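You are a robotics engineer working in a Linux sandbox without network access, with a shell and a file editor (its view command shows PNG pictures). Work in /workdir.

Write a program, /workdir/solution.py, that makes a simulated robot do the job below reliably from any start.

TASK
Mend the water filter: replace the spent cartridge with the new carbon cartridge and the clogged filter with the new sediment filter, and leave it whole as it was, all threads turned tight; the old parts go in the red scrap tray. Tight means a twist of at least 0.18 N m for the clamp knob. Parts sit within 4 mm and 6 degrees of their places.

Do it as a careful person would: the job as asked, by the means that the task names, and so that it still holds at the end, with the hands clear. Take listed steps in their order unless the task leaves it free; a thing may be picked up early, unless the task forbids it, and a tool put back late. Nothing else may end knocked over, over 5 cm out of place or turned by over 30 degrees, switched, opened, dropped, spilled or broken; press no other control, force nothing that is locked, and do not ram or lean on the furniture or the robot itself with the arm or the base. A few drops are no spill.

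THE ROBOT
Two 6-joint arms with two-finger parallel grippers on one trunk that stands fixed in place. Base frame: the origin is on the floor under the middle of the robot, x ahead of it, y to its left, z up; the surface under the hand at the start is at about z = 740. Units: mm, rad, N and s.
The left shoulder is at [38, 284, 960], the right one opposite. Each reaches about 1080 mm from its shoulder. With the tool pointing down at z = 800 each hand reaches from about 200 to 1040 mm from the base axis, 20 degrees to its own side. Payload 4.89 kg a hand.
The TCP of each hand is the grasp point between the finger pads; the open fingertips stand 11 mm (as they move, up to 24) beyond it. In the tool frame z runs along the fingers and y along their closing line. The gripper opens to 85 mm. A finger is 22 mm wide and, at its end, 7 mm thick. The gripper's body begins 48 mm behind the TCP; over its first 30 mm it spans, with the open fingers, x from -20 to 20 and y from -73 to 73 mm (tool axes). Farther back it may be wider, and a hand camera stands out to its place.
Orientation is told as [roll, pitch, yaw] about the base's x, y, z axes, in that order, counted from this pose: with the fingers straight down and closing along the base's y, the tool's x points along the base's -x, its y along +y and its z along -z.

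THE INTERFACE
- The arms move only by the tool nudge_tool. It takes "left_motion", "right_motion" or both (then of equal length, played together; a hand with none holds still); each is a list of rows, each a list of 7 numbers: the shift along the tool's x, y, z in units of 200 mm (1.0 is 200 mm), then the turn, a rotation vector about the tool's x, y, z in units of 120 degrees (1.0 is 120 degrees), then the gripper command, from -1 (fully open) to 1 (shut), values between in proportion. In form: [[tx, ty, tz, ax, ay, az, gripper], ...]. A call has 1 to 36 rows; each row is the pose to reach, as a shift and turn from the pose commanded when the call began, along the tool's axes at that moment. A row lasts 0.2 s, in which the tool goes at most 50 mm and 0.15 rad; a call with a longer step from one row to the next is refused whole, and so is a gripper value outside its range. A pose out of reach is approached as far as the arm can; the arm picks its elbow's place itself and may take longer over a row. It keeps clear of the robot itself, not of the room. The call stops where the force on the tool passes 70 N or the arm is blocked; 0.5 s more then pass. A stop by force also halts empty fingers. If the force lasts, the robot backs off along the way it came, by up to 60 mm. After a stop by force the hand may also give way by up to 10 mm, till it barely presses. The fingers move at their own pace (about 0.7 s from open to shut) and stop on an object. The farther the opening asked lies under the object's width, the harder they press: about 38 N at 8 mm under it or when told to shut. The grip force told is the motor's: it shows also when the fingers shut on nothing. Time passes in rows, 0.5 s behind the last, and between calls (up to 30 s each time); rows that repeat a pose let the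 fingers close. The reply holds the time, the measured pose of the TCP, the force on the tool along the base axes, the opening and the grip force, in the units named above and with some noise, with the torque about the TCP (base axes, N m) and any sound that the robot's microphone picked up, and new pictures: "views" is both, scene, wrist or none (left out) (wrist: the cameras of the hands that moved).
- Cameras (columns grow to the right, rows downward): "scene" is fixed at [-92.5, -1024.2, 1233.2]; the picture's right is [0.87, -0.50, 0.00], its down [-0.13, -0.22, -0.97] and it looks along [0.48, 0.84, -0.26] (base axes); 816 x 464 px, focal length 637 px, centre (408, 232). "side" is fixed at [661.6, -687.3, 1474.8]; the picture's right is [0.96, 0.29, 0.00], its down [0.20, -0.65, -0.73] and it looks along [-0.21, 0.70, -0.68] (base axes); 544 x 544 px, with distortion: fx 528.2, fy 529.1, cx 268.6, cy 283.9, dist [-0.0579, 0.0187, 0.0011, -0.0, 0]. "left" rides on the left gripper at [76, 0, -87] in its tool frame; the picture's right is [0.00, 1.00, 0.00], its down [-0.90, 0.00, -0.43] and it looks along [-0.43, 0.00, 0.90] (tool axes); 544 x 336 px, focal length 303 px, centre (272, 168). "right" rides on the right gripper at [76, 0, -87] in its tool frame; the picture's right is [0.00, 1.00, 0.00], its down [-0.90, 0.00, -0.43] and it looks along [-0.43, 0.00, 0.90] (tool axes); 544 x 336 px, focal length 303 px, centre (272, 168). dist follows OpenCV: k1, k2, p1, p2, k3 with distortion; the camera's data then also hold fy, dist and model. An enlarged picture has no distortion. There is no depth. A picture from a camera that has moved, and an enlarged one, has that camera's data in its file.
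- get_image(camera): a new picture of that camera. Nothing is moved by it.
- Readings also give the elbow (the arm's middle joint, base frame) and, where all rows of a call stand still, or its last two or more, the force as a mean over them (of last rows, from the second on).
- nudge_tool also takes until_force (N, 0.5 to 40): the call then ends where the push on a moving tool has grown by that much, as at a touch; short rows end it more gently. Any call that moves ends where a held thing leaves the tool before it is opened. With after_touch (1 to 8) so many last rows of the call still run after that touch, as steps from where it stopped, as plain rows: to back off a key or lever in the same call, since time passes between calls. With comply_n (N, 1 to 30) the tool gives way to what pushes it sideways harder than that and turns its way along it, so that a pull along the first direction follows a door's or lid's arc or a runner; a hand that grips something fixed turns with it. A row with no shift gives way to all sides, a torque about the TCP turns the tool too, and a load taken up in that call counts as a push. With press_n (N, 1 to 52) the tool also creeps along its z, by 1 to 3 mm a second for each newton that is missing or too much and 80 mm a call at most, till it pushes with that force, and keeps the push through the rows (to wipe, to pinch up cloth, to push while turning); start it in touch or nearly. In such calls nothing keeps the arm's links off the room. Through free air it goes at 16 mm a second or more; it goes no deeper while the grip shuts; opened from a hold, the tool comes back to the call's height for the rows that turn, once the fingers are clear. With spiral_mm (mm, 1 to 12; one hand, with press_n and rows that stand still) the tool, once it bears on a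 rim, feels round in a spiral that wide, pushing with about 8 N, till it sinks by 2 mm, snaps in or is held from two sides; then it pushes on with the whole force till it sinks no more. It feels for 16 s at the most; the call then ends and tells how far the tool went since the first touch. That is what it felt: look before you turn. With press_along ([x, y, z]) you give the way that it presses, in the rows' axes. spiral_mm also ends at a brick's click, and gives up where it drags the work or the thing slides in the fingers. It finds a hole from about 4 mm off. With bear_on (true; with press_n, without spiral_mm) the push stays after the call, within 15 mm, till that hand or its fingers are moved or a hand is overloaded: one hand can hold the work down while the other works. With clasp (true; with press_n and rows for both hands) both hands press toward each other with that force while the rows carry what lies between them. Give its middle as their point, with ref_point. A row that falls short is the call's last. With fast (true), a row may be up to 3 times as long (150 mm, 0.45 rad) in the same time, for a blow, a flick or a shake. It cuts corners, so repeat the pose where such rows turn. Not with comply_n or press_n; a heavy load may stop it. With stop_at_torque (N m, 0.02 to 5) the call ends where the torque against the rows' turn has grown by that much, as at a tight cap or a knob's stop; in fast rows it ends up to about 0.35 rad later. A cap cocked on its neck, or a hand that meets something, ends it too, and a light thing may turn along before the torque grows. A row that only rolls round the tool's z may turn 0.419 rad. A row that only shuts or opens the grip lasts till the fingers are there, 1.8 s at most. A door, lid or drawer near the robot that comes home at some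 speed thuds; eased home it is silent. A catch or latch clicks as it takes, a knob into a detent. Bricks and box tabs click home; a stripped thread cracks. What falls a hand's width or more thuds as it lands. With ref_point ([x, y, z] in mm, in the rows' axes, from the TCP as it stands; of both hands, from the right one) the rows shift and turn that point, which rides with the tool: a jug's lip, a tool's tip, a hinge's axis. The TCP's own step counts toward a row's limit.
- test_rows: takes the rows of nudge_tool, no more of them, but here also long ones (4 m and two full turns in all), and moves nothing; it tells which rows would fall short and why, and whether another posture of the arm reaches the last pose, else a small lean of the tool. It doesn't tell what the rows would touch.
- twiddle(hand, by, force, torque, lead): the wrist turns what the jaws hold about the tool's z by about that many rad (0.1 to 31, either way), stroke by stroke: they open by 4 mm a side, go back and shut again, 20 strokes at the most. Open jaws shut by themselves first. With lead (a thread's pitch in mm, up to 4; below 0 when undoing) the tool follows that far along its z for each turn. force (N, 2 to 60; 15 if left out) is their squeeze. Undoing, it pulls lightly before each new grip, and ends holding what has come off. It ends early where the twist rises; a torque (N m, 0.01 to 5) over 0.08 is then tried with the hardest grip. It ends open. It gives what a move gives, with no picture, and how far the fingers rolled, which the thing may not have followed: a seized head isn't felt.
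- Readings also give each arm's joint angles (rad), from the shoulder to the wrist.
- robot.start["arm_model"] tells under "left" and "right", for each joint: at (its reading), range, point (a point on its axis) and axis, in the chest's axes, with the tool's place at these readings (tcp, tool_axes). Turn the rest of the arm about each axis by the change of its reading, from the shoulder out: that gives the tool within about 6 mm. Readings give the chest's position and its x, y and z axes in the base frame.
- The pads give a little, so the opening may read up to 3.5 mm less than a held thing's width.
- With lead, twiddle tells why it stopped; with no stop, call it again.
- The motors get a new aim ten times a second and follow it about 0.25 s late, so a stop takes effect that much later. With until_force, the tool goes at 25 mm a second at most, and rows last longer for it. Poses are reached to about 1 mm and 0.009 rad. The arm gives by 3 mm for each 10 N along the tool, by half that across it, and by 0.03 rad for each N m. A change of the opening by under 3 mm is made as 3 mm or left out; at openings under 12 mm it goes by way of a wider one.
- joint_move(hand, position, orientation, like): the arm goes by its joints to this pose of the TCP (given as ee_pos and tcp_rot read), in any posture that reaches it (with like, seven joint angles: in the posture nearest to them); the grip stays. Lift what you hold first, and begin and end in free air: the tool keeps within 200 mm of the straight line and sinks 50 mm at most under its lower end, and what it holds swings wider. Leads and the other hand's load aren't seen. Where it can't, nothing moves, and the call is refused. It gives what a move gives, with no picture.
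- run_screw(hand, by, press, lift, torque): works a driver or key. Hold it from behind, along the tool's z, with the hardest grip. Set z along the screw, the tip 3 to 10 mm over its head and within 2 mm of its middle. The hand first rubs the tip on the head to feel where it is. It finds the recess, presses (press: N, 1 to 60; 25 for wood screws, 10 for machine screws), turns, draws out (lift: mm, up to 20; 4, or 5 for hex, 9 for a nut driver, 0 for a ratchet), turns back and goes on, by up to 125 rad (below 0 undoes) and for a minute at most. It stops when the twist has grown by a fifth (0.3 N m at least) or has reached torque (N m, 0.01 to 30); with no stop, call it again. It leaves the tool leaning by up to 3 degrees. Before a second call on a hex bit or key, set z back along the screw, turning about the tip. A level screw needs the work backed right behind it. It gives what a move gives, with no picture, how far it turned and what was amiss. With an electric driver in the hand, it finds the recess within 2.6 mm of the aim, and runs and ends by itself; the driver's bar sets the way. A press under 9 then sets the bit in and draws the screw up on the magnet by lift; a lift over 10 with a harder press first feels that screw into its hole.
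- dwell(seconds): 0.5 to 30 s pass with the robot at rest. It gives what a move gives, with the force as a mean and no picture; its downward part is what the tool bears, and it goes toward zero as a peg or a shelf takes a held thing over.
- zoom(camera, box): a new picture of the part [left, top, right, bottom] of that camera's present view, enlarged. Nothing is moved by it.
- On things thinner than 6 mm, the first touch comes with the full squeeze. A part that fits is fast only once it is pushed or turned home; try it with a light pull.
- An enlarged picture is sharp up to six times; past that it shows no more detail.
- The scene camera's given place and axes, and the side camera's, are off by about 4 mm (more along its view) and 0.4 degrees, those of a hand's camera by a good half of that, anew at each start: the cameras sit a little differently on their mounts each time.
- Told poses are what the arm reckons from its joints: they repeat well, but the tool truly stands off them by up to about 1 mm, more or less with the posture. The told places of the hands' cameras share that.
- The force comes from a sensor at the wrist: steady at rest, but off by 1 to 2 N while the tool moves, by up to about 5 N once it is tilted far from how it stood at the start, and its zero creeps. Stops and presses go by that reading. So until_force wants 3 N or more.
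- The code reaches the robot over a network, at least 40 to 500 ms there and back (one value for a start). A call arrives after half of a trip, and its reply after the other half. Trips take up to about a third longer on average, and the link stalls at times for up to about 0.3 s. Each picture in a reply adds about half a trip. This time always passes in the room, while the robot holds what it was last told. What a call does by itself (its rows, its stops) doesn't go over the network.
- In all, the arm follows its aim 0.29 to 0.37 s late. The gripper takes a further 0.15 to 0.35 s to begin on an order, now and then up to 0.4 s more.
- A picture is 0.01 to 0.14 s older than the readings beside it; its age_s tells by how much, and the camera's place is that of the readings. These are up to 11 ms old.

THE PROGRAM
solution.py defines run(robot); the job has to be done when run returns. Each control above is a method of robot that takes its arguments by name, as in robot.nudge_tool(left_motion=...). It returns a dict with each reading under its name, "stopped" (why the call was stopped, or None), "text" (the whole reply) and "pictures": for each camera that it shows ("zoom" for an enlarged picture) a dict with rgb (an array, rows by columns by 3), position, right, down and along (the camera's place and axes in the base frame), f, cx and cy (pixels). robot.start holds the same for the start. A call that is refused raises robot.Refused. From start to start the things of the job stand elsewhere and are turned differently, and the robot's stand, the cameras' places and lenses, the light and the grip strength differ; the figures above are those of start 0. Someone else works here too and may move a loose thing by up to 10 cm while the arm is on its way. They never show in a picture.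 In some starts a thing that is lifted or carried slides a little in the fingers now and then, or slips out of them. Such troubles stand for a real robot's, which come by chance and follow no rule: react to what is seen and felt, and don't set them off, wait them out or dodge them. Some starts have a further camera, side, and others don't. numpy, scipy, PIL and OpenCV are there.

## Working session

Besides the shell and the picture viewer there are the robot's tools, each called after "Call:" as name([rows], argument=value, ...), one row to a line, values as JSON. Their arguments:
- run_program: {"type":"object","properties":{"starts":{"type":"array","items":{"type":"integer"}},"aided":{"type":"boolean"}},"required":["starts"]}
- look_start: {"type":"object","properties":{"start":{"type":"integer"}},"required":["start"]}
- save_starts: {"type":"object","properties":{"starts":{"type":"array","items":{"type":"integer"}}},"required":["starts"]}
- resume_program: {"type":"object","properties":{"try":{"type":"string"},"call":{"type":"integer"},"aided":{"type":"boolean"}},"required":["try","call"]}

Start 0 reads:
clock: 0.0
left_ee_pos: [520.0, 209.3, 1144.3]
left_tcp_rot: [0.0, 0.0, 0.0]
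left_force: [0.0, 0.0, 0.0]
left_moment: [0.0, 0.0, 0.0]
left_width: 85.0
left_grip_force: 0.1
left_joint angles: [0.161, -0.01, 0.0, 1.578, 1.567, 1.571, 0.161]
left_elbow: [54.9, 413.9, 1385.1]
right_ee_pos: [511.2, -228.4, 1127.6]
right_tcp_rot: [-0.002, -0.002, 0.002]
right_force: [0.0, 0.0, 0.0]
right_moment: [0.0, 0.0, 0.0]
right_width: 85.0
right_grip_force: 0.0
right_joint angles: [0.126, -0.047, 0.0, 1.656, 1.609, 1.573, 0.124]
right_elbow: [39.0, -416.1, 1385.0]
chest position: [-0.1, -0.0, 960.1]
chest axes: [[1.0, 0.0, 0.0], [0.0, 1.0, 0.0], [0.0, 0.0, 1.0]]
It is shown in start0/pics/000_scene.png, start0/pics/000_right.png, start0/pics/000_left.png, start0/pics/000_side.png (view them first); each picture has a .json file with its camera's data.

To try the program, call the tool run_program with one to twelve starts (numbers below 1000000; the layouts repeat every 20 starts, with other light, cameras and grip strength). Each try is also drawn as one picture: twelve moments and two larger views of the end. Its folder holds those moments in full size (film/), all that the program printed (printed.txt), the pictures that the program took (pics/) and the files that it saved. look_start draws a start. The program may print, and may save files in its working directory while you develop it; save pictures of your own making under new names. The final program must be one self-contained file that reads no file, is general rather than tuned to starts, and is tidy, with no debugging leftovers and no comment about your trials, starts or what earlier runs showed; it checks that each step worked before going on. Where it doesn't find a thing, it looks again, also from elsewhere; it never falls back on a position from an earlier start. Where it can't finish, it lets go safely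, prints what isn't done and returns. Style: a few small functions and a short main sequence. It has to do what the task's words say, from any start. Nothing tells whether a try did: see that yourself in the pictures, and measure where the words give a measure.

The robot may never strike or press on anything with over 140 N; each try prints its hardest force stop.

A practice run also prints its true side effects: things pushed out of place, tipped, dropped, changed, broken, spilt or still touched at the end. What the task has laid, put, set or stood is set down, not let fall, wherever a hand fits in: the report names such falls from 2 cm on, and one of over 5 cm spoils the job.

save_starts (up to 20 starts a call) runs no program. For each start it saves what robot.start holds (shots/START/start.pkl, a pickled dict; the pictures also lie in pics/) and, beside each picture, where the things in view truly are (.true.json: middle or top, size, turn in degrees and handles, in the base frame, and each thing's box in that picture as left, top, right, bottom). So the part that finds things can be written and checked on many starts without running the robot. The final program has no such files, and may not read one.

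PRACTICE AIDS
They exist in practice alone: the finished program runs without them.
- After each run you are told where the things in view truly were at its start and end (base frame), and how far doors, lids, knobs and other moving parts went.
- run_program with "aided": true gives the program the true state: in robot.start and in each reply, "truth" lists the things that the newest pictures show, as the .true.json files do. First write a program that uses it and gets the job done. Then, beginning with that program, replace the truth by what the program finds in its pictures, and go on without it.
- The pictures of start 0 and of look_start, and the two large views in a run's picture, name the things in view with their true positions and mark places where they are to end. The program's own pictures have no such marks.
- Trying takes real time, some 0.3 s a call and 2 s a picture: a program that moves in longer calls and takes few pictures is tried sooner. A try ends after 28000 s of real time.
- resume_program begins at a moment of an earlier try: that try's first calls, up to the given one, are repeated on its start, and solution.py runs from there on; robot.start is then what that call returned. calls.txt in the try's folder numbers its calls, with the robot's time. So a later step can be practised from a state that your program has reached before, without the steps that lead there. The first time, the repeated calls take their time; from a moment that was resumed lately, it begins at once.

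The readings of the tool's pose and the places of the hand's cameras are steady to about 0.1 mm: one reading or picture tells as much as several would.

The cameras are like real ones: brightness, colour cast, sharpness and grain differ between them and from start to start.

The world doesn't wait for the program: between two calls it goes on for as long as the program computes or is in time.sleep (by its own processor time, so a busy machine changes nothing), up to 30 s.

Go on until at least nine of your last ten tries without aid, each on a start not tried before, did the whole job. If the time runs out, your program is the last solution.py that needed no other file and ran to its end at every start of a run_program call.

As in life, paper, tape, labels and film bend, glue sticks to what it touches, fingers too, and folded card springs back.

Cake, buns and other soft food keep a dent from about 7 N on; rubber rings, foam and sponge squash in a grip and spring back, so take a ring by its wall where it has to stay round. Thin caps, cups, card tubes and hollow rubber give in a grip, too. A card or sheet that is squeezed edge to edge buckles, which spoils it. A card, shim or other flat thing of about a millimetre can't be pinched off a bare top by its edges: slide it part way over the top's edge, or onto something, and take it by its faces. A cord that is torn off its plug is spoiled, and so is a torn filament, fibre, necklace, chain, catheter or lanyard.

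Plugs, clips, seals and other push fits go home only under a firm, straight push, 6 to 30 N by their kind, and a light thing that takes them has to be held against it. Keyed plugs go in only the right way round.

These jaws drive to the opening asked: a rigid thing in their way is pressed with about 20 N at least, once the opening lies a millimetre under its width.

```bash
cd /workdir; ls -laR . | head -50; cat start0/pics/*.json
```

```text
.:
total 16
drwxr-xr-x  4 agent agent 4096 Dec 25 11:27 .
drwxr-xr-x 22 root  root  4096 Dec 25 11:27 ..
drwxr-xr-x  2 agent agent 4096 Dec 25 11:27 pics
drwxr-xr-x  3 agent agent 4096 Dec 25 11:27 start0

./pics:
total 8
drwxr-xr-x 2 agent agent 4096 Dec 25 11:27 .
drwxr-xr-x 4 agent agent 4096 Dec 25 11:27 ..

./start0:
total 12
drwxr-xr-x 3 agent agent 4096 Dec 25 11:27 .
drwxr-xr-x 4 agent agent 4096 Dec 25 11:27 ..
drwxr-xr-x 2 agent agent 4096 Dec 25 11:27 pics

./start0/pics:
total 1352
drwxr-xr-x 2 agent agent   4096 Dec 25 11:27 .
drwxr-xr-x 3 agent agent   4096 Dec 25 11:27 ..
-rw-r--r-- 1 agent agent    193 Jan  1  1970 000_left.json
-rw-r--r-- 1 agent agent 238112 Jan  1  1970 000_left.png
-rw-r--r-- 1 agent agent    196 Jan  1  1970 000_right.json
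-rw-r--r-- 1 agent agent 269058 Jan  1  1970 000_right.png
-rw-r--r-- 1 agent agent    197 Jan  1  1970 000_scene.json
-rw-r--r-- 1 agent agent 472748 Jan  1  1970 000_scene.png
-rw-r--r-- 1 agent agent    269 Jan  1  1970 000_side.json
-rw-r--r-- 1 agent agent 372071 Jan  1  1970 000_side.png
{"position": [444.7, 209.4, 1230.9], "right": [0.0009, 1.0, -0.0001], "down": [0.9023, -0.0008, 0.431], "along": [0.431, -0.0005, -0.9023], "f": 302.6, "cx": 272.0, "cy": 168.0, "age_s": 0.035}{"position": [434.7, -228.3, 1215.1], "right": [-0.0013, 1.0, -0.0009], "down": [0.9019, 0.0015, 0.4319], "along": [0.4319, -0.0003, -0.9019], "f": 302.6, "cx": 272.0, "cy": 168.0, "age_s": 0.024}{"position": [-92.5, -1024.2, 1233.2], "right": [0.8683, -0.4961, 0.0], "down": [-0.1282, -0.2244, -0.966], "along": [0.4792, 0.8388, -0.2585], "f": 637.4, "cx": 408.0, "cy": 232.0, "age_s": 0.024}{"position": [661.6, -687.3, 1474.8], "right": [0.9579, 0.287, 0.0], "down": [0.1959, -0.6537, -0.731], "along": [-0.2098, 0.7002, -0.6824], "f": 528.2, "cx": 268.6, "cy": 283.9, "fy": 529.1, "dist": [-0.0579, 0.0187, 0.0011, -0.0, 0], "model": "radial", "age_s": 0.04}
```

View /workdir/start0/pics/000_scene.png

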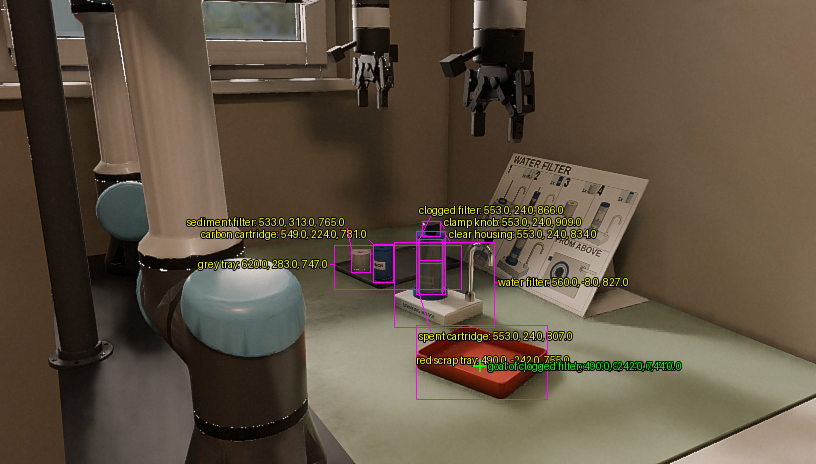

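View /workdir/start0/pics/000_side.png

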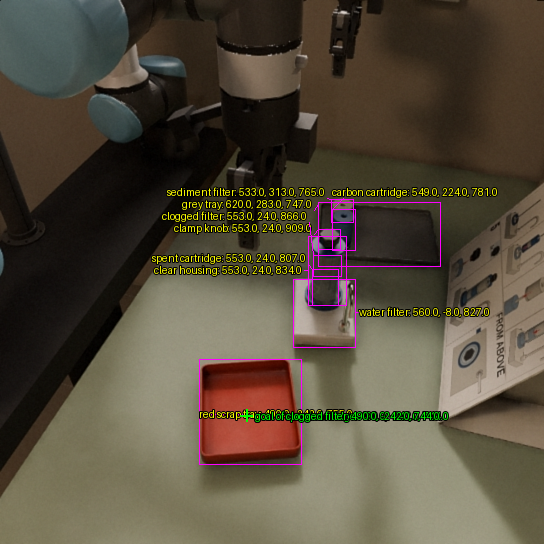

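View /workdir/start0/pics/000_left.png

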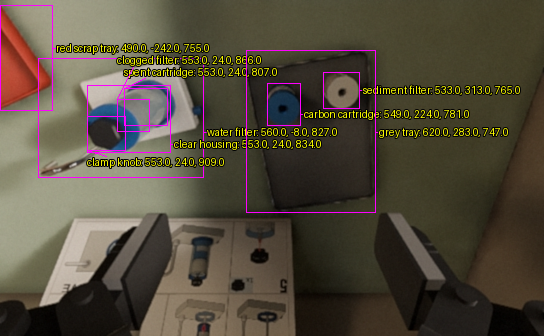

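View /workdir/start0/pics/000_right.png

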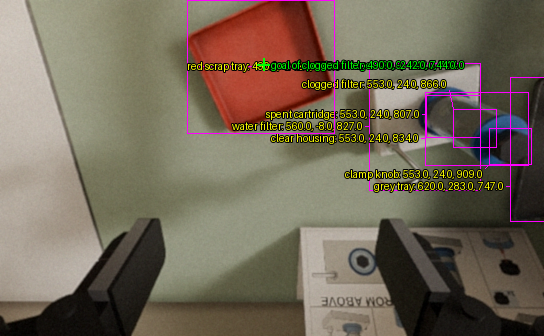

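Call:
save_starts(starts=[0,1,2,3,4,5,6,7,8,9,10,11,12,13,14,15,16,17,18,19])

```text
shots/0: start.pkl, pics/000_scene.true.json, pics/000_right.true.json, pics/000_left.true.json, pics/000_side.true.json
shots/1: start.pkl, pics/000_scene.true.json, pics/000_right.true.json, pics/000_left.true.json, pics/000_side.true.json
shots/2: start.pkl, pics/000_scene.true.json, pics/000_right.true.json, pics/000_left.true.json, pics/000_side.true.json
shots/3: start.pkl, pics/000_scene.true.json, pics/000_right.true.json, pics/000_left.true.json, pics/000_side.true.json
shots/4: start.pkl, pics/000_scene.true.json, pics/000_right.true.json, pics/000_left.true.json, pics/000_side.true.json
shots/5: start.pkl, pics/000_scene.true.json, pics/000_right.true.json, pics/000_left.true.json, pics/000_side.true.json
shots/6: start.pkl, pics/000_scene.true.json, pics/000_right.true.json, pics/000_left.true.json, pics/000_side.true.json
shots/7: start.pkl, pics/000_scene.true.json, pics/000_right.true.json, pics/000_left.true.json, pics/000_side.true.json
shots/8: start.pkl, pics/000_scene.true.json, pics/000_right.true.json, pics/000_left.true.json, pics/000_side.true.json
shots/9: start.pkl, pics/000_scene.true.json, pics/000_right.true.json, pics/000_left.true.json, pics/000_side.true.json
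shots/10: start.pkl, pics/000_scene.true.json, pics/000_right.true.json, pics/000_left.true.json, pics/000_side.true.json
shots/11: start.pkl, pics/000_scene.true.json, pics/000_right.true.json, pics/000_left.true.json, pics/000_side.true.json
shots/12: start.pkl, pics/000_scene.true.json, pics/000_right.true.json, pics/000_left.true.json, pics/000_side.true.json
shots/13: start.pkl, pics/000_scene.true.json, pics/000_right.true.json, pics/000_left.true.json, pics/000_side.true.json
shots/14: start.pkl, pics/000_scene.true.json, pics/000_right.true.json, pics/000_left.true.json, pics/000_side.true.json
shots/15: start.pkl, pics/000_scene.true.json, pics/000_right.true.json, pics/000_left.true.json, pics/000_side.true.json
shots/16: start.pkl, pics/000_scene.true.json, pics/000_right.true.json, pics/000_left.true.json, pics/000_side.true.json
shots/17: start.pkl, pics/000_scene.true.json, pics/000_right.true.json, pics/000_left.true.json, pics/000_side.true.json
shots/18: start.pkl, pics/000_scene.true.json, pics/000_right.true.json, pics/000_left.true.json, pics/000_side.true.json
shots/19: start.pkl, pics/000_scene.true.json, pics/000_right.true.json, pics/000_left.true.json, pics/000_side.true.json
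```

```bash
cd /workdir; nproc; free -g; python3 -c "import cv2,scipy,numpy;print(cv2.__version__,scipy.__version__,numpy.__version__)"; python3 --version; pip list 2>/dev/null | head -50
```

```text
2
               total        used        free      shared  buff/cache   available
Mem:               3           0           3           0           0           3
Swap:              0           0           0
4.12.0 1.16.1 2.3.5
Python 3.13.15
```

```bash
cd /workdir; ls shots/0 shots/0/pics; cat shots/0/pics/000_scene.true.json; echo; python3 -c "
import pickle
s=pickle.load(open('shots/0/start.pkl','rb'))
for k,v in s.items():
    if k=='pictures':
        for c,p in v.items(): print(c,{a:(b.shape if a=='rgb' else b) for a,b in p.items()})
    else: print(k,':',v)
"
```

```text
shots/0:
pics
start.pkl

shots/0/pics:
000_left.json
000_left.png
000_left.true.json
000_right.json
000_right.png
000_right.true.json
000_scene.json
000_scene.png
000_scene.true.json
000_side.json
000_side.png
000_side.true.json
{"time_s": 0.0, "things": [{"name": "water filter", "centre": [560.0, -8.0, 827.0], "size": [199.0, 110.0, 174.0], "yaw": -76.0, "tilt": 0, "foot_top_z": [740.0, 914.0], "box": [394, 242, 494, 327]}, {"name": "carbon cartridge", "centre": [549.0, 224.0, 781.0], "size": [46.0, 46.0, 75.0], "yaw": -80.0, "tilt": 0, "foot_top_z": [744.0, 819.0], "box": [373, 244, 393, 282]}, {"name": "sediment filter", "centre": [533.0, 313.0, 765.0], "size": [46.0, 46.0, 42.0], "yaw": -80.0, "tilt": 0, "foot_top_z": [744.0, 786.0], "box": [351, 249, 370, 272]}, {"name": "clear housing", "centre": [553.0, 24.0, 834.0], "size": [58.0, 58.0, 128.0], "yaw": -76.0, "tilt": 0, "foot_top_z": [770.0, 898.0], "box": [416, 231, 445, 294]}, {"name": "clamp knob", "centre": [553.0, 24.0, 909.0], "size":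 [36.0, 31.0, 23.0], "yaw": -76.0, "tilt": 0, "foot_top_z": [898.0, 921.0], "box": [422, 221, 440, 236]}, {"name": "spent cartridge", "centre": [553.0, 24.0, 807.0], "size": [46.0, 46.0, 75.0], "yaw": -76.0, "tilt": 0, "foot_top_z": [770.0, 845.0], "box": [419, 260, 442, 294]}, {"name": "clogged filter", "centre": [553.0, 24.0, 866.0], "size": [46.0, 46.0, 42.0], "yaw": -76.0, "tilt": 0, "foot_top_z": [845.0, 887.0], "box": [419, 239, 442, 263]}, {"name": "filter scrap", "top": [490.0, -242.0, 744.0], "size": [164.0, 144.0], "yaw": -68.0}, {"name": "red scrap tray", "centre": [490.0, -242.0, 755.0], "size": [170.0, 150.0, 30.0], "yaw": -68.0, "tilt": 0, "foot_top_z": [740.0, 770.0], "box": [416, 325, 547, 399]}, {"name": "grey tray", "centre": [620.0, 283.0, 747.0], "size": [190.0, 260.0, 14.0], "yaw": -80.0, "tilt": 0, "foot_top_z": [740.0, 754.0], "box": [334, 245, 461, 289]}]}
stopped : None
text : clock: 0.0
left_ee_pos: [520.0, 209.3, 1144.3]
left_tcp_rot: [0.0, 0.0, 0.0]
left_force: [0.0, 0.0, 0.0]
left_moment: [0.0, 0.0, 0.0]
left_width: 85.0
left_grip_force: 0.1
left_joint angles: [0.161, -0.01, 0.0, 1.578, 1.567, 1.571, 0.161]
left_elbow: [54.9, 413.9, 1385.1]
right_ee_pos: [511.2, -228.4, 1127.6]
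right_tcp_rot: [-0.002, -0.002, 0.002]
right_force: [0.0, 0.0, 0.0]
right_moment: [0.0, 0.0, 0.0]
right_width: 85.0
right_grip_force: 0.0
right_joint angles: [0.126, -0.047, 0.0, 1.656, 1.609, 1.573, 0.124]
right_elbow: [39.0, -416.1, 1385.0]
chest position: [-0.1, -0.0, 960.1]
chest axes: [[1.0, 0.0, 0.0], [0.0, 1.0, 0.0], [0.0, 0.0, 1.0]]
clock : 0.0
left_ee_pos : [520.0, 209.3, 1144.3]
left_tcp_rot : [0.0, 0.0, 0.0]
left_force : [0.0, 0.0, 0.0]
left_moment : [0.0, 0.0, 0.0]
left_width : 85.0
left_grip_force : 0.1
left_joint angles : [0.161, -0.01, 0.0, 1.578, 1.567, 1.571, 0.161]
left_elbow : [54.9, 413.9, 1385.1]
right_ee_pos : [511.2, -228.4, 1127.6]
right_tcp_rot : [-0.002, -0.002, 0.002]
right_force : [0.0, 0.0, 0.0]
right_moment : [0.0, 0.0, 0.0]
right_width : 85.0
right_grip_force : 0.0
right_joint angles : [0.126, -0.047, 0.0, 1.656, 1.609, 1.573, 0.124]
right_elbow : [39.0, -416.1, 1385.0]
chest position : [-0.1, -0.0, 960.1]
chest axes : [[1.0, 0.0, 0.0], [0.0, 1.0, 0.0], [0.0, 0.0, 1.0]]
scene {'position': array([  -92.5, -1024.2,  1233.2]), 'right': array([ 0.8683, -0.4961,  0.    ]), 'down': array([-0.1282, -0.2244, -0.966 ]), 'along': array([ 0.4792,  0.8388, -0.2585]), 'f': 637.4, 'cx': 408.0, 'cy': 232.0, 'age_s': 0.024, 'rgb': (464, 816, 3)}
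right {'position': array([ 434.7, -228.3, 1215.1]), 'right': array([-1.3e-03,  1.0e+00, -9.0e-04]), 'down': array([0.9019, 0.0015, 0.4319]), 'along': array([ 4.319e-01, -3.000e-04, -9.019e-01]), 'f': 302.6, 'cx': 272.0, 'cy': 168.0, 'age_s': 0.024, 'rgb': (336, 544, 3)}
left {'position': array([ 444.7,  209.4, 1230.9]), 'right': array([ 9.e-04,  1.e+00, -1.e-04]), 'down': array([ 9.023e-01, -8.000e-04,  4.310e-01]), 'along': array([ 4.310e-01, -5.000e-04, -9.023e-01]), 'f': 302.6, 'cx': 272.0, 'cy': 168.0, 'age_s': 0.035, 'rgb': (336, 544, 3)}
side {'position': array([ 661.6, -687.3, 1474.8]), 'right': array([0.9579, 0.287 , 0.    ]), 'down': array([ 0.1959, -0.6537, -0.731 ]), 'along': array([-0.2098,  0.7002, -0.6824]), 'f': 528.2, 'cx': 268.6, 'cy': 283.9, 'fy': 529.1, 'dist': array([-0.0579,  0.0187,  0.0011, -0.    ,  0.    ]), 'model': 'radial', 'age_s': 0.04, 'rgb': (544, 544, 3)}
arm_model : {'left': {'at': [0.16127, -0.00977, 0.0, 1.57743, 1.56765, 1.57045, 0.16074], 'range': [[-2.96706, 2.96706], [-1.65806, 1.95477], [0.0, 0.0], [0.03491, 2.86234], [-1.15192, 4.76475], [-2.96706, 2.96706], [-3.05433, 3.05433]], 'point': [[60.0, 420.0, 0.0], [37.8, 283.8, 0.0], [37.8, 283.8, 0.0], [54.8, 413.8, 425.0], [441.7, 350.8, 426.2], [421.3, 225.5, 426.2], [520.0, 209.4, 326.2]], 'axis': [[0.0, 0.0, -1.0], [0.1605, 0.987, 0.0], [0.0, 0.0, 0.0], [0.1605, 0.987, 0.0], [-0.1605, -0.987, 0.0], [0.987, -0.1605, 0.0], [0.0001, 0.0004, 1.0]], 'slides': [False, False, False, False, False, False, False], 'tcp': [520.0, 209.3, 184.1], 'tool_axes': [[-1.0, 0.0005, 0.0001], [0.0005, 1.0, -0.0004], [-0.0001, -0.0004, -1.0]]}, 'right': {'at': [0.12497, -0.0473, 0.0, 1.65649, 1.60989, 1.57202, 0.12339], 'range': [[-2.96706, 2.96706], [-1.65806, 1.95477], [0.0, 0.0], [0.03491, 2.86234],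 [-1.15192, 4.76475], [-2.96706, 2.96706], [-3.05433, 3.05433]], 'point': [[60.0, -420.0, 0.0], [42.8, -283.1, 0.0], [42.8, -283.1, 0.0], [39.2, -415.6, 424.5], [427.8, -366.7, 409.5], [412.0, -240.7, 409.5], [511.3, -228.4, 309.5]], 'axis': [[0.0, 0.0, 1.0], [-0.1247, 0.9922, 0.0], [0.0, 0.0, 0.0], [-0.1247, 0.9922, 0.0], [0.1247, -0.9922, 0.0], [-0.9922, -0.1247, -0.0007], [0.0009, -0.0012, -1.0]], 'slides': [False, False, False, False, False, False, False], 'tcp': [511.4, -228.5, 167.5], 'tool_axes': [[-1.0, -0.0017, -0.0009], [-0.0017, 1.0, -0.0012], [0.0009, -0.0012, -1.0]]}}
```

```bash
cd /workdir; cat > tools.py <<'E'
import pickle, json, glob, numpy as np, cv2
from PIL import Image
def truth(n):
    T={}
    for f in sorted(glob.glob(f'/workdir/shots/{n}/pics/*.true.json')):
        for t in json.load(open(f))['things']: T.setdefault(t['name'],t)
    return T
def start(n): return pickle.load(open(f'/workdir/shots/{n}/start.pkl','rb'))
def sheet(ims,cols,path,scale=1):
    h=max(i.shape[0] for i in ims); w=max(i.shape[1] for i in ims)
    rows=(len(ims)+cols-1)//cols
    S=np.zeros((rows*h,cols*w,3),np.uint8)
    for k,i in enumerate(ims): S[k//cols*h:k//cols*h+i.shape[0],k%cols*w:k%cols*w+i.shape[1]]=i[...,:3]
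    if scale!=1: S=cv2.resize(S,None,fx=scale,fy=scale,interpolation=cv2.INTER_AREA if scale<1 else cv2.INTER_CUBIC)
    Image.fromarray(S).save(path)
E
python3 -c "
from tools import *
for n in range(20):
    T=truth(n); s=start(n)
    print(n, s['left_ee_pos'], s['right_ee_pos'], s['chest position'], list(s['pictures']))
    for k,t in T.items():
        if k!='filter scrap': print('    ',k,t['centre'],t['size'],t['yaw'],t.get('foot_top_z'))
" > layouts.txt; head -50 layouts.txt; python3 -c "
from tools import *
sheet([start(n)['pictures']['scene']['rgb'] for n in range(20)],4,'v_scene.png',0.6)
sheet([start(n)['pictures']['left']['rgb'] for n in range(20)],4,'v_left.png',0.9)
sheet([start(n)['pictures']['right']['rgb'] for n in range(20)],4,'v_right.png',0.9)
"
```

```text
0 [520.0, 209.3, 1144.3] [511.2, -228.4, 1127.6] [-0.1, -0.0, 960.1] ['scene', 'right', 'left', 'side']
     water filter [560.0, -8.0, 827.0] [199.0, 110.0, 174.0] -76.0 [740.0, 914.0]
     carbon cartridge [549.0, 224.0, 781.0] [46.0, 46.0, 75.0] -80.0 [744.0, 819.0]
     sediment filter [533.0, 313.0, 765.0] [46.0, 46.0, 42.0] -80.0 [744.0, 786.0]
     clear housing [553.0, 24.0, 834.0] [58.0, 58.0, 128.0] -76.0 [770.0, 898.0]
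     clamp knob [553.0, 24.0, 909.0] [36.0, 31.0, 23.0] -76.0 [898.0, 921.0]
     spent cartridge [553.0, 24.0, 807.0] [46.0, 46.0, 75.0] -76.0 [770.0, 845.0]
     clogged filter [553.0, 24.0, 866.0] [46.0, 46.0, 42.0] -76.0 [845.0, 887.0]
     red scrap tray [490.0, -242.0, 755.0] [170.0, 150.0, 30.0] -68.0 [740.0, 770.0]
     grey tray [620.0, 283.0, 747.0] [190.0, 260.0, 14.0] -80.0 [740.0, 754.0]
1 [515.8, 219.2, 1106.4] [509.7, -233.1, 1082.6] [-0.1, 0.0, 960.1] ['scene', 'right', 'left', 'side']
     water filter [598.0, -40.0, 827.0] [199.0, 110.0, 174.0] -134.0 [740.0, 914.0]
     carbon cartridge [567.0, 223.0, 781.0] [46.0, 46.0, 75.0] -115.0 [744.0, 819.0]
     sediment filter [605.0, 304.0, 765.0] [46.0, 46.0, 42.0] -115.0 [744.0, 786.0]
     clear housing [621.0, -16.0, 834.0] [58.0, 58.0, 128.0] -134.0 [770.0, 898.0]
     clamp knob [621.0, -16.0, 909.0] [36.0, 31.0, 23.0] -134.0 [898.0, 921.0]
     spent cartridge [621.0, -16.0, 807.0] [46.0, 46.0, 75.0] -134.0 [770.0, 845.0]
     clogged filter [621.0, -16.0, 866.0] [46.0, 46.0, 42.0] -134.0 [845.0, 887.0]
     red scrap tray [572.0, -288.0, 755.0] [170.0, 150.0, 30.0] -57.0 [740.0, 770.0]
     grey tray [658.0, 230.0, 747.0] [190.0, 260.0, 14.0] -115.0 [740.0, 754.0]
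2 [531.2, 265.8, 1173.0] [530.1, -182.3, 1158.2] [-0.1, 0.1, 960.1] ['scene', 'right', 'left', 'side']
     water filter [445.0, 45.0, 827.0] [199.0, 110.0, 174.0] -93.0 [740.0, 914.0]
     carbon cartridge [547.0, 251.0, 781.0] [46.0, 46.0, 75.0] -93.0 [744.0, 819.0]
     sediment filter [552.0, 340.0, 765.0] [46.0, 46.0, 42.0] -93.0 [744.0, 786.0]
     clear housing [447.0, 77.0, 834.0] [58.0, 58.0, 128.0] -93.0 [770.0, 898.0]
     clamp knob [447.0, 77.0, 909.0] [36.0, 31.0, 23.0] -93.0 [898.0, 921.0]
     spent cartridge [447.0, 77.0, 807.0] [46.0, 46.0, 75.0] -93.0 [770.0, 845.0]
     clogged filter [447.0, 77.0, 866.0] [46.0, 46.0, 42.0] -93.0 [845.0, 887.0]
     red scrap tray [488.0, -256.0, 755.0] [170.0, 150.0, 30.0] -111.0 [740.0, 770.0]
     grey tray [629.0, 291.0, 747.0] [190.0, 260.0, 14.0] -93.0 [740.0, 754.0]
3 [588.3, 301.7, 1073.8] [579.1, -251.4, 1101.7] [0.1, -0.1, 960.1] ['scene', 'right', 'left', 'side']
     water filter [576.0, -30.0, 827.0] [199.0, 110.0, 174.0] -79.0 [740.0, 914.0]
     carbon cartridge [538.0, 224.0, 781.0] [46.0, 46.0, 75.0] -101.0 [744.0, 819.0]
     sediment filter [554.0, 312.0, 765.0] [46.0, 46.0, 42.0] -101.0 [744.0, 786.0]
     clear housing [569.0, 2.0, 834.0] [58.0, 58.0, 128.0] -79.0 [770.0, 898.0]
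     clamp knob [569.0, 2.0, 909.0] [36.0, 31.0, 23.0] -79.0 [898.0, 921.0]
     spent cartridge [569.0, 2.0, 807.0] [46.0, 46.0, 75.0] -79.0 [770.0, 845.0]
     clogged filter [569.0, 2.0, 866.0] [46.0, 46.0, 42.0] -79.0 [845.0, 887.0]
     grey tray [625.0, 253.0, 747.0] [190.0, 260.0, 14.0] -101.0 [740.0, 754.0]
     red scrap tray [581.0, -267.0, 755.0] [170.0, 150.0, 30.0] -75.0 [740.0, 770.0]
     leaflet [878.0, -116.0, 873.0] [420.0, 193.0, 265.0] -90.0 [740.0, 1005.0]
4 [608.8, 307.4, 1152.3] [646.3, -369.9, 1123.8] [0.1, -0.1, 960.1] ['scene', 'right', 'left', 'side']
     water filter [561.0, -35.0, 827.0] [199.0, 110.0, 174.0] -60.0 [740.0, 914.0]
     carbon cartridge [527.0, 196.0, 781.0] [46.0, 46.0, 75.0] -85.0 [744.0, 819.0]
     sediment filter [519.0, 286.0, 765.0] [46.0, 46.0, 42.0] -85.0 [744.0, 786.0]
     clear housing [545.0, -6.0, 834.0] [58.0, 58.0, 128.0] -60.0 [770.0, 898.0]
     clamp knob [545.0, -6.0, 909.0] [36.0, 31.0, 23.0] -60.0 [898.0, 921.0]
     spent cartridge [545.0, -6.0, 807.0] [46.0, 46.0, 75.0] -60.0 [770.0, 845.0]
     clogged filter [545.0, -6.0, 866.0] [46.0, 46.0, 42.0] -60.0 [845.0, 887.0]
     red scrap tray [561.0, -291.0, 755.0] [170.0, 150.0, 30.0] -80.0 [740.0, 770.0]
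```

View /workdir/v_scene.png

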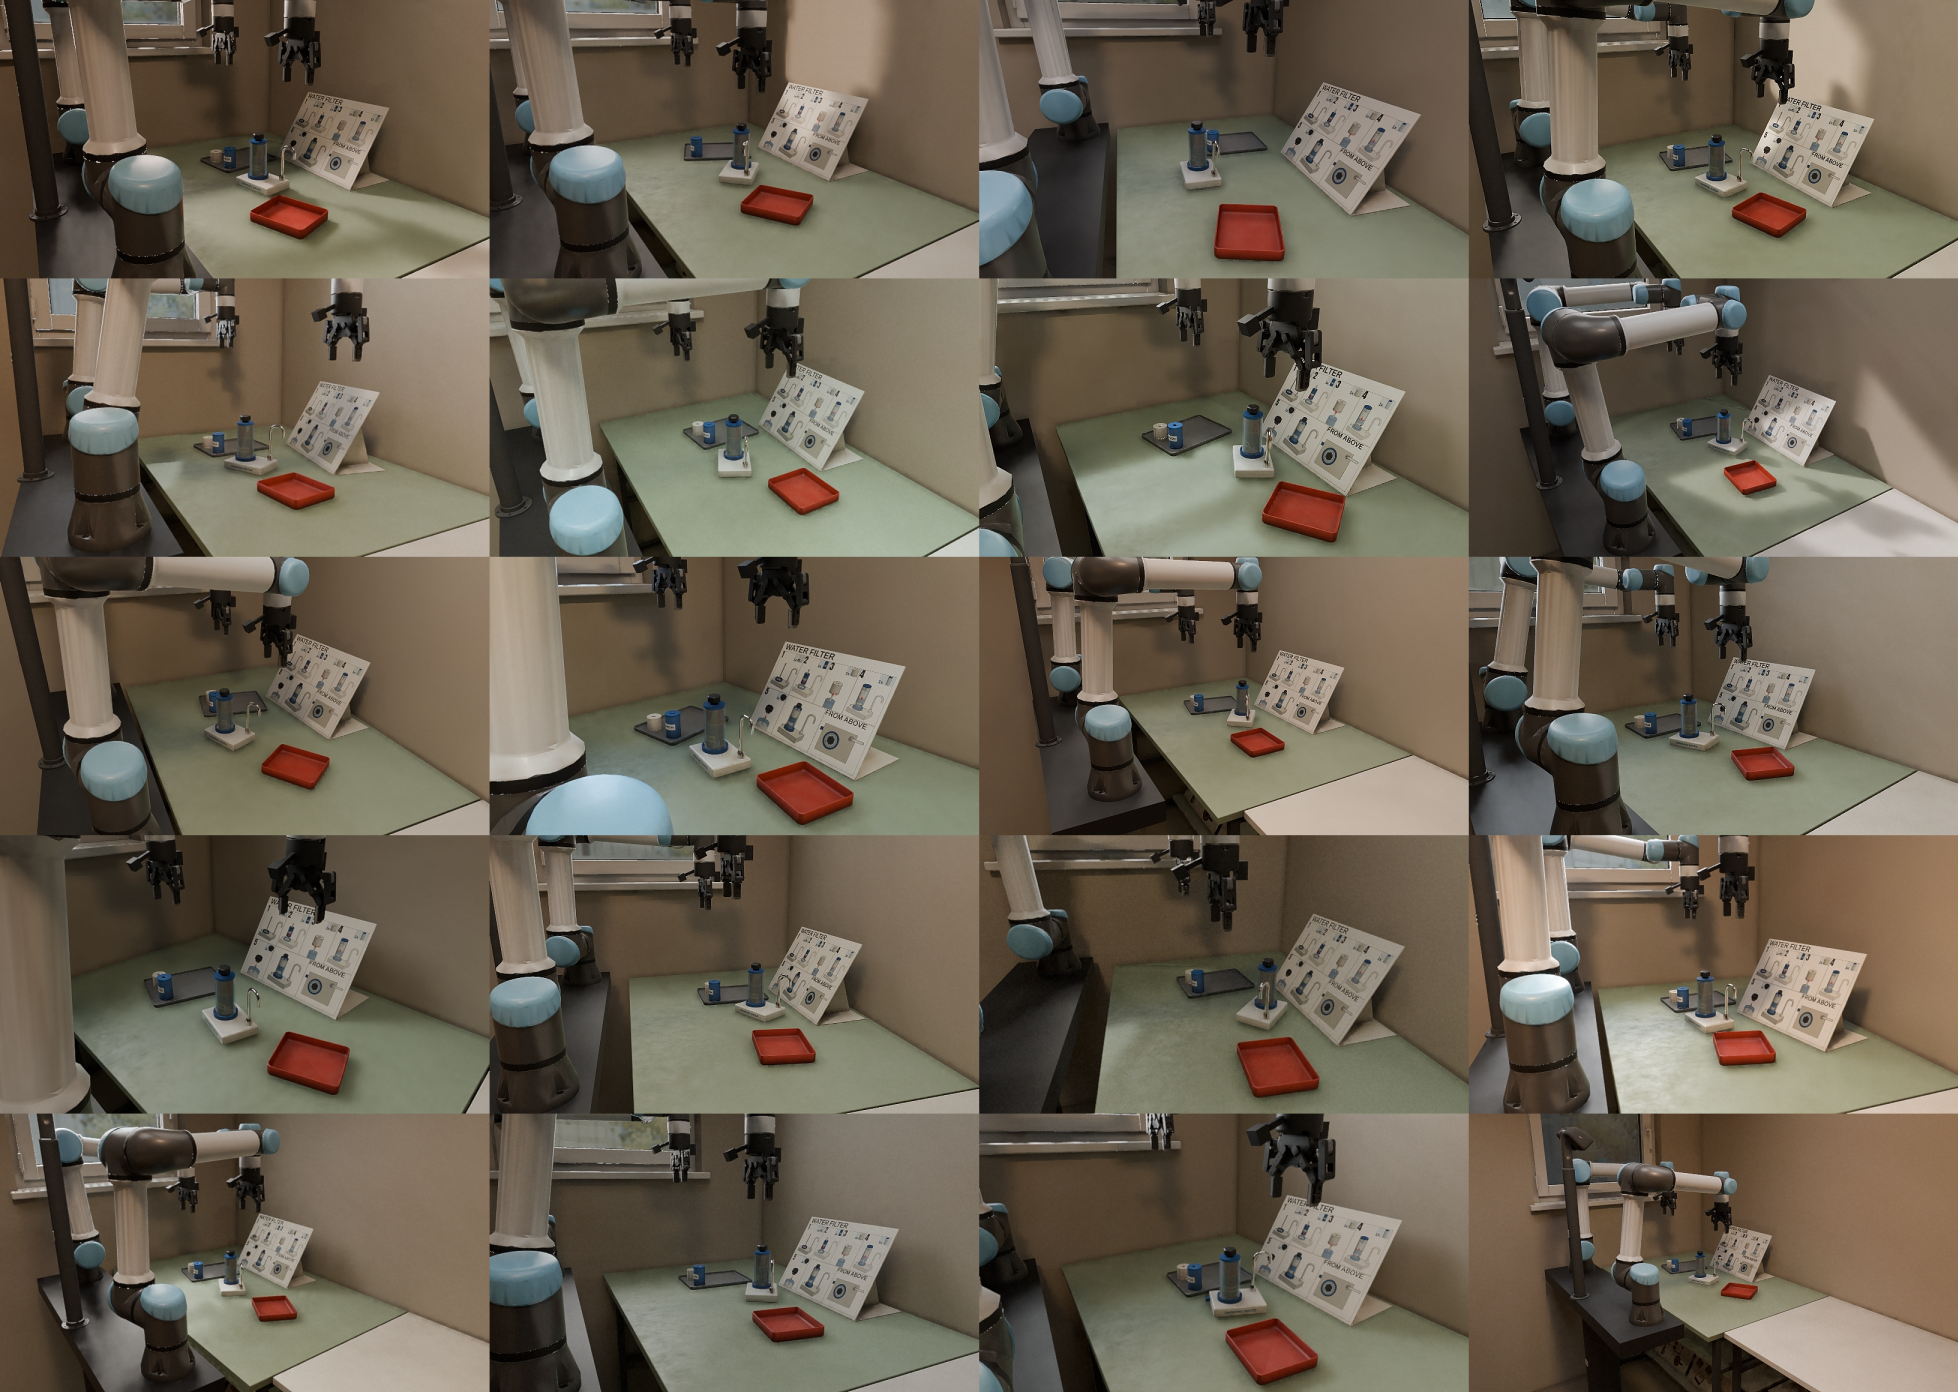

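View /workdir/v_left.png

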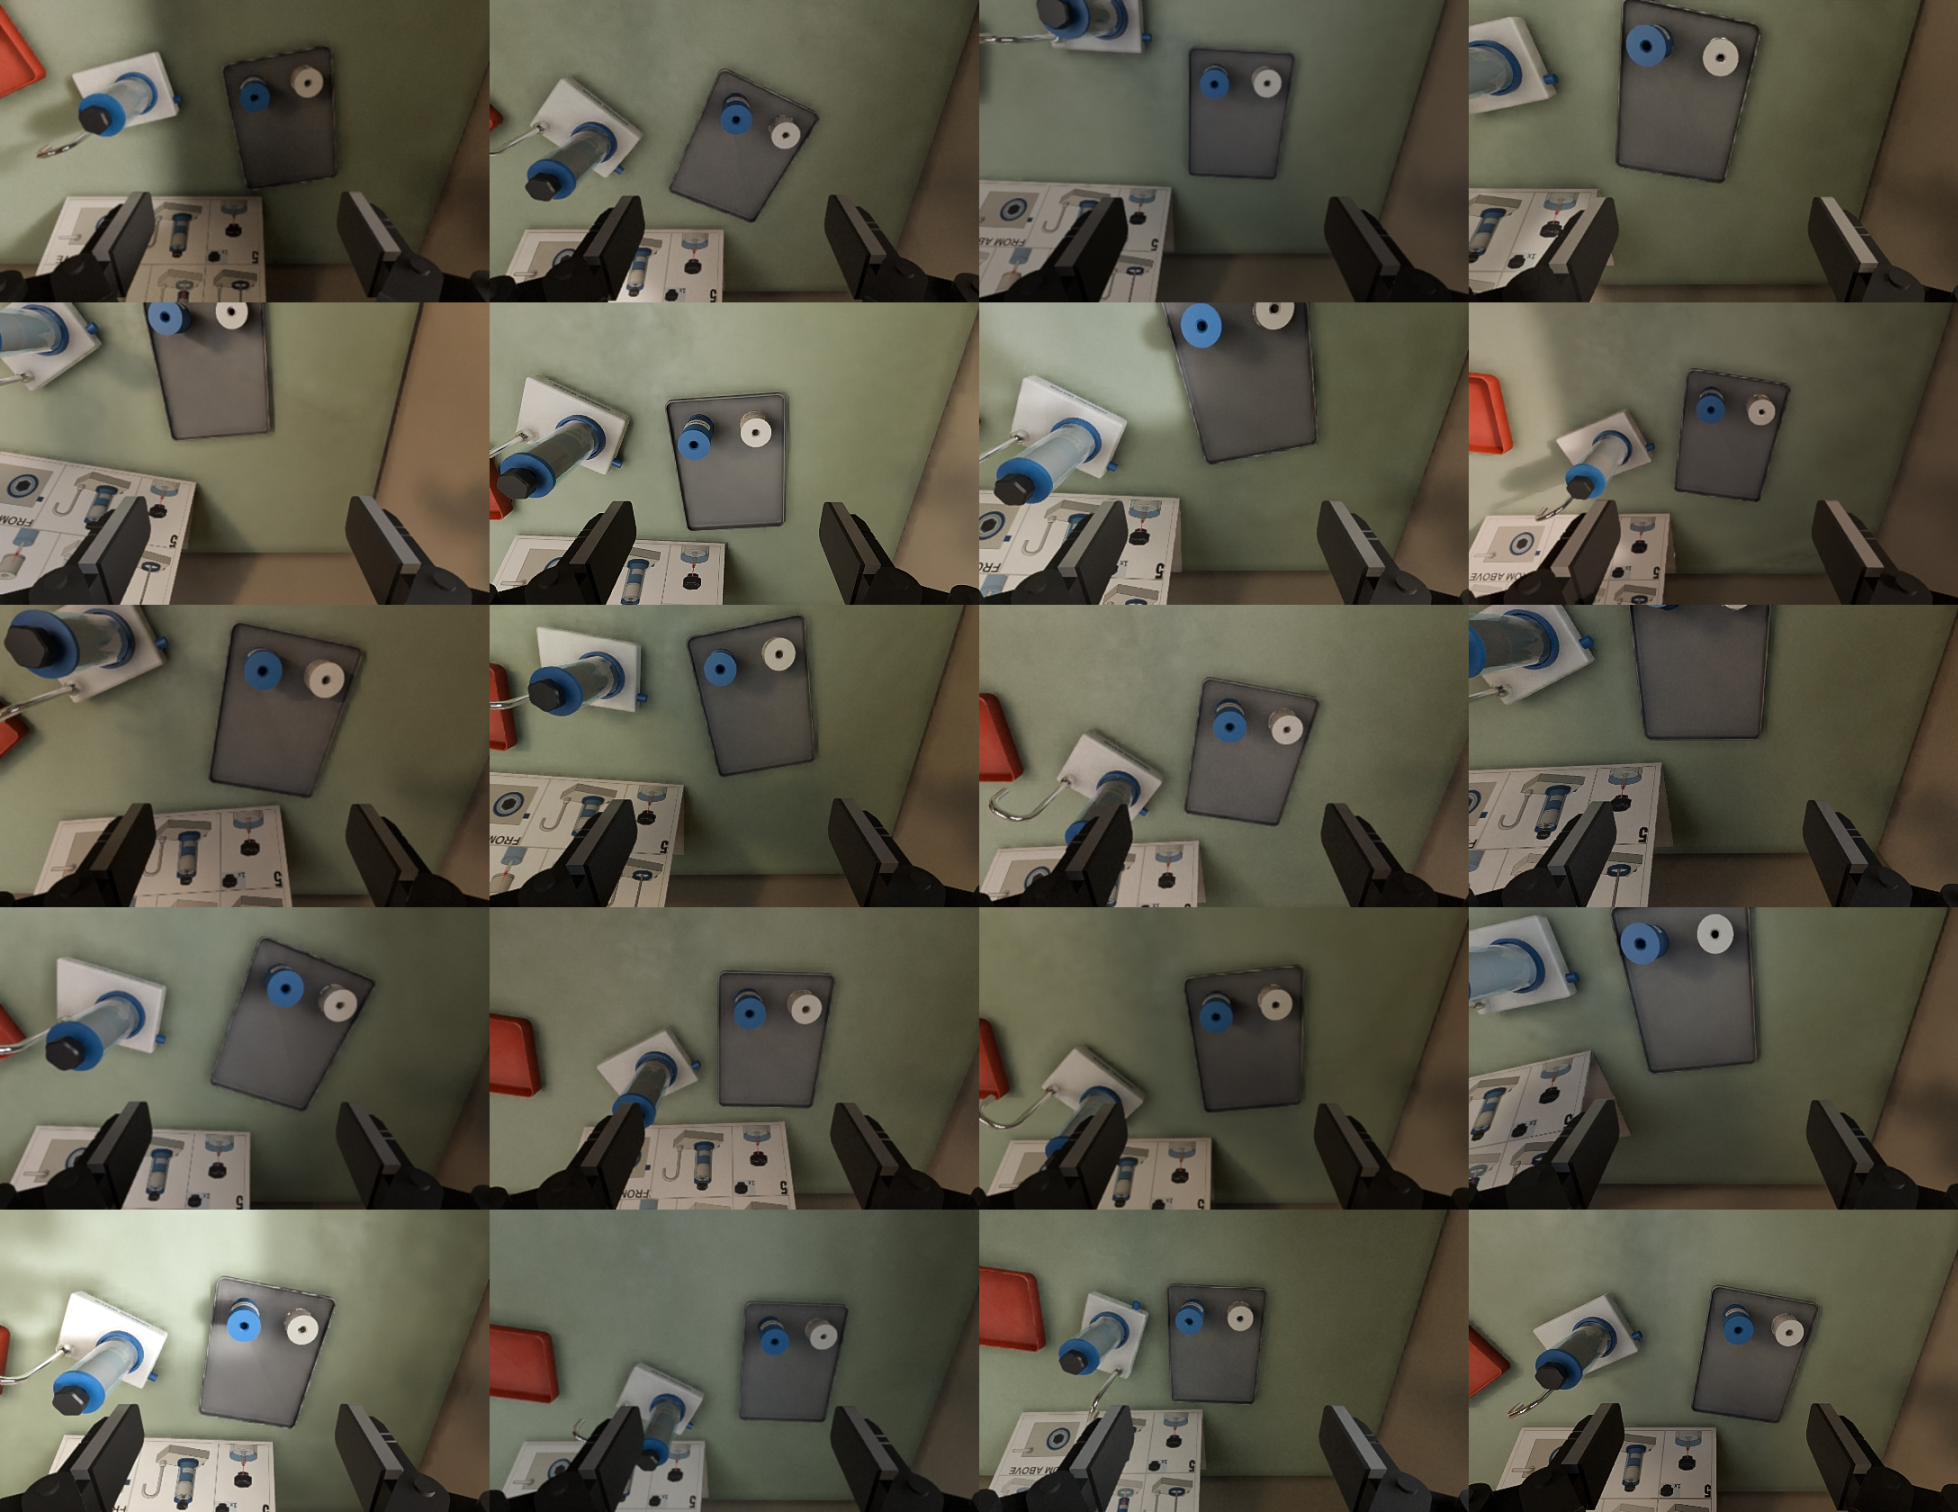

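```bash
cd /workdir; python3 -c "
from tools import *
for n in range(20):
    T=truth(n); s=start(n)
    f=lambda k:(f\"{T[k]['centre'][0]:.0f},{T[k]['centre'][1]:.0f},{T[k]['yaw']:.0f}\" if k in T else '-').ljust(16)
    print(str(n).ljust(3), f('clamp knob'),f('water filter'),f('carbon cartridge'),f('sediment filter'),f('grey tray'),f('red scrap tray'),f('leaflet'), T['water filter']['foot_top_z'], s['left_ee_pos'], s['right_ee_pos'],len(s['pictures']), round(s['pictures']['left']['f']), [k for k in T if k not in truth(3)])
"
cat > solution.py <<'E'
import numpy as np
from PIL import Image
def run(robot):
    def z(cam,box,name):
        r=robot.zoom(camera=cam,box=box)
        p=r['pictures']['zoom']
        print(name,{k:(v.shape if k=='rgb' else v) for k,v in p.items()})
        Image.fromarray(p['rgb']).save(name+'.png')
    z('scene',[455,140,655,330],'leaf')
    z('scene',[380,200,520,340],'filt')
    z('scene',[330,220,430,300],'parts')
    z('left',[30,30,220,200],'l_filt')
    z('left',[250,50,390,150],'l_parts')
    r=robot.get_image(camera='left'); print(r['text'], r.keys())
E
```

```text
0   553,24,-76       560,-8,-76       549,224,-80      533,313,-80      620,283,-80      490,-242,-68     -                [740.0, 914.0] [520.0, 209.3, 1144.3] [511.2, -228.4, 1127.6] 4 303 []
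1   621,-16,-134     598,-40,-134     567,223,-115     605,304,-115     658,230,-115     572,-288,-57     -                [740.0, 914.0] [515.8, 219.2, 1106.4] [509.7, -233.1, 1082.6] 4 303 []
2   447,77,-93       445,45,-93       547,251,-93      552,340,-93      629,291,-93      488,-256,-111    -                [740.0, 914.0] [531.2, 265.8, 1173.0] [530.1, -182.3, 1158.2] 4 303 []
3   569,2,-79        576,-30,-79      538,224,-101     554,312,-101     625,253,-101     581,-267,-75     878,-116,-90     [740.0, 914.0] [588.3, 301.7, 1073.8] [579.1, -251.4, 1101.7] 4 303 []
4   545,-6,-60       561,-35,-60      527,196,-85      519,286,-85      603,248,-85      561,-291,-80     -                [740.0, 914.0] [608.8, 307.4, 1152.3] [646.3, -369.9, 1123.8] 4 303 []
5   588,2,-117       573,-27,-117     581,185,-86      574,275,-86      657,236,-86      680,-265,-89     -                [740.0, 914.0] [507.5, 238.3, 1082.1] [562.5, -279.0, 1160.7] 4 303 []
6   720,3,-119       704,-26,-119     560,204,-78      541,292,-78      629,265,-78      687,-269,-55     -                [740.0, 914.0] [634.7, 229.0, 1076.0] [573.4, -298.5, 1109.0] 4 303 []
7   664,1,-68        676,-29,-68      576,188,-99      590,277,-99      662,220,-99      598,-288,-96     -                [740.0, 914.0] [525.6, 194.4, 1162.9] [493.6, -265.4, 1170.1] 4 303 []
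8   457,33,-67       469,3,-67        490,236,-101     506,325,-101     577,266,-101     584,-243,-54     855,79,-85       [740.0, 914.0] [517.0, 217.3, 1076.6] [531.0, -179.4, 1088.4] 4 303 []
9   508,16,-100      502,-16,-100     493,207,-79      477,295,-79      564,266,-79      553,-251,-101    807,-94,-95      [740.0, 914.0] [513.5, 225.1, 1134.5] [535.8, -164.1, 1124.7] 4 303 []
10  715,-18,-128     695,-44,-128     586,172,-101     602,260,-101     673,201,-101     627,-281,-90     -                [740.0, 914.0] [535.6, 163.9, 1090.6] [586.4, -263.9, 1127.8] 4 303 []
11  578,5,-66        591,-25,-66      520,185,-90      520,275,-90      600,229,-90      632,-308,-115    878,-49,-88      [740.0, 914.0] [638.6, 244.1, 1076.4] [590.1, -216.0, 1076.7] 4 303 []
12  577,-21,-107     568,-52,-107     529,217,-109     559,302,-109     619,233,-109     600,-301,-69     -                [740.0, 914.0] [535.6, 165.7, 1081.8] [611.0, -233.6, 1111.5] 4 303 []
13  678,48,-62       693,19,-62       563,207,-91      565,297,-91      644,250,-91      -                -                [740.0, 914.0] [528.7, 185.7, 1112.4] [521.5, -205.7, 1177.7] 4 303 []
14  725,2,-136       702,-20,-136     549,215,-84      539,304,-84      624,268,-84      641,-261,-94     -                [740.0, 914.0] [514.2, 223.6, 1100.0] [530.6, -180.0, 1087.5] 4 303 []
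15  519,36,-79       526,4,-79        488,222,-83      478,311,-83      562,276,-83      544,-224,-102    801,-81,-77      [740.0, 914.0] [546.8, 309.0, 1083.2] [525.1, -194.7, 1125.9] 4 303 []
16  602,55,-119      587,26,-119      544,253,-101     561,342,-101     631,283,-101     602,-243,-117    -                [740.0, 914.0] [499.7, 252.6, 1090.2] [532.6, -175.1, 1158.3] 4 303 []
17  774,63,-120      757,35,-120      609,266,-92      612,356,-92      -                678,-245,-99     -                [740.0, 914.0] [522.6, 202.8, 1148.0] [597.4, -226.0, 1109.3] 4 303 []
18  616,-12,-22      646,-24,-22      585,146,-93      589,236,-93      -                579,-235,-98     -                [740.0, 914.0] [521.0, 205.4, 1178.5] [566.8, -289.1, 1113.7] 4 303 []
19  615,-15,-66      628,-44,-66      587,227,-100     603,316,-100     674,258,-100     669,-310,-57     -                [740.0, 914.0] [527.4, 190.1, 1124.4] [594.8, -238.1, 1087.6] 4 303 []
```

Call:
run_program(starts=[0], aided=true)

```text
start 0: the program ran to its end; ended at 2 s after 6 calls; force stops 0; side effects: none; picture: runs/002_start0/film.png
truly, at the start (base frame, mm): water filter middle [560.0, -8.0, 827.0], turned -76.0 degrees; carbon cartridge middle [549.0, 224.0, 781.0], turned -80.0 degrees; sediment filter middle [533.0, 313.0, 765.0], turned -80.0 degrees; clear housing middle [553.0, 24.0, 834.0], turned -76.0 degrees; clamp knob middle [553.0, 24.0, 909.0], turned -76.0 degrees; spent cartridge middle [553.0, 24.0, 807.0], turned -76.0 degrees; clogged filter middle [553.0, 24.0, 866.0], turned -76.0 degrees; filter scrap top [490.0, -242.0, 744.0], turned -68.0 degrees; red scrap tray middle [490.0, -242.0, 755.0], turned -68.0 degrees; grey tray middle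 [620.0, 283.0, 747.0], turned -80.0 degrees
truly, at the end (base frame, mm): water filter middle [560.0, -8.0, 827.0], turned -76.0 degrees; carbon cartridge middle [549.0, 224.0, 781.0], turned -80.0 degrees; sediment filter middle [533.0, 313.0, 765.0], turned -80.0 degrees; clear housing middle [553.0, 24.0, 834.0], turned -76.0 degrees; clamp knob middle [553.0, 24.0, 909.0], turned -76.0 degrees; spent cartridge middle [553.0, 24.0, 807.0], turned -76.0 degrees; clogged filter middle [553.0, 24.0, 866.0], turned -76.0 degrees; filter scrap top [490.0, -242.0, 744.0], turned -68.0 degrees; red scrap tray middle [490.0, -242.0, 755.0], turned -68.0 degrees; grey tray middle [620.0, 283.0, 747.0], turned -80.0 degrees
leaf {'position': array([  -92.5, -1024.2,  1233.2]), 'right': array([ 0.8683, -0.4961,  0.    ]), 'down': array([-0.1282, -0.2244, -0.966 ]), 'along': array([ 0.4792,  0.8388, -0.2585]), 'f': 1556.6, 'cx': 49.0, 'cy': 224.7, 'age_s': 0.024, 'rgb': (464, 816, 3)}
filt {'position': array([  -92.5, -1024.2,  1233.2]), 'right': array([ 0.8683, -0.4961,  0.    ]), 'down': array([-0.1282, -0.2244, -0.966 ]), 'along': array([ 0.4792,  0.8388, -0.2585]), 'f': 2112.6, 'cx': 268.8, 'cy': 106.1, 'age_s': 0.044, 'rgb': (464, 816, 3)}
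parts {'position': array([  -92.5, -1024.2,  1233.2]), 'right': array([ 0.8683, -0.4961,  0.    ]), 'down': array([-0.1282, -0.2244, -0.966 ]), 'along': array([ 0.4792,  0.8388, -0.2585]), 'f': 3697.0, 'cx': 570.4, 'cy': 69.6, 'age_s': 0.031, 'rgb': (464, 816, 3)}
l_filt {'position': array([ 444.7,  209.4, 1230.9]), 'right': array([ 9.e-04,  1.e+00, -1.e-04]), 'down': array([ 9.023e-01, -8.000e-04,  4.310e-01]), 'along': array([ 4.310e-01, -5.000e-04, -9.023e-01]), 'f': 598.0, 'cx': 537.6, 'cy': 272.8, 'age_s': 0.036, 'rgb': (336, 544, 3)}
l_parts {'position': array([ 444.7,  209.4, 1230.9]), 'right': array([ 9.e-04,  1.e+00, -1.e-04]), 'down': array([ 9.023e-01, -8.000e-04,  4.310e-01]), 'along': array([ 4.310e-01, -5.000e-04, -9.023e-01]), 'f': 1016.6, 'cx': 110.7, 'cy': 396.5, 'age_s': 0.023, 'rgb': (336, 544, 3)}
taken dict_keys(['stopped', 'text', 'taken', 'truth', 'pictures'])
```

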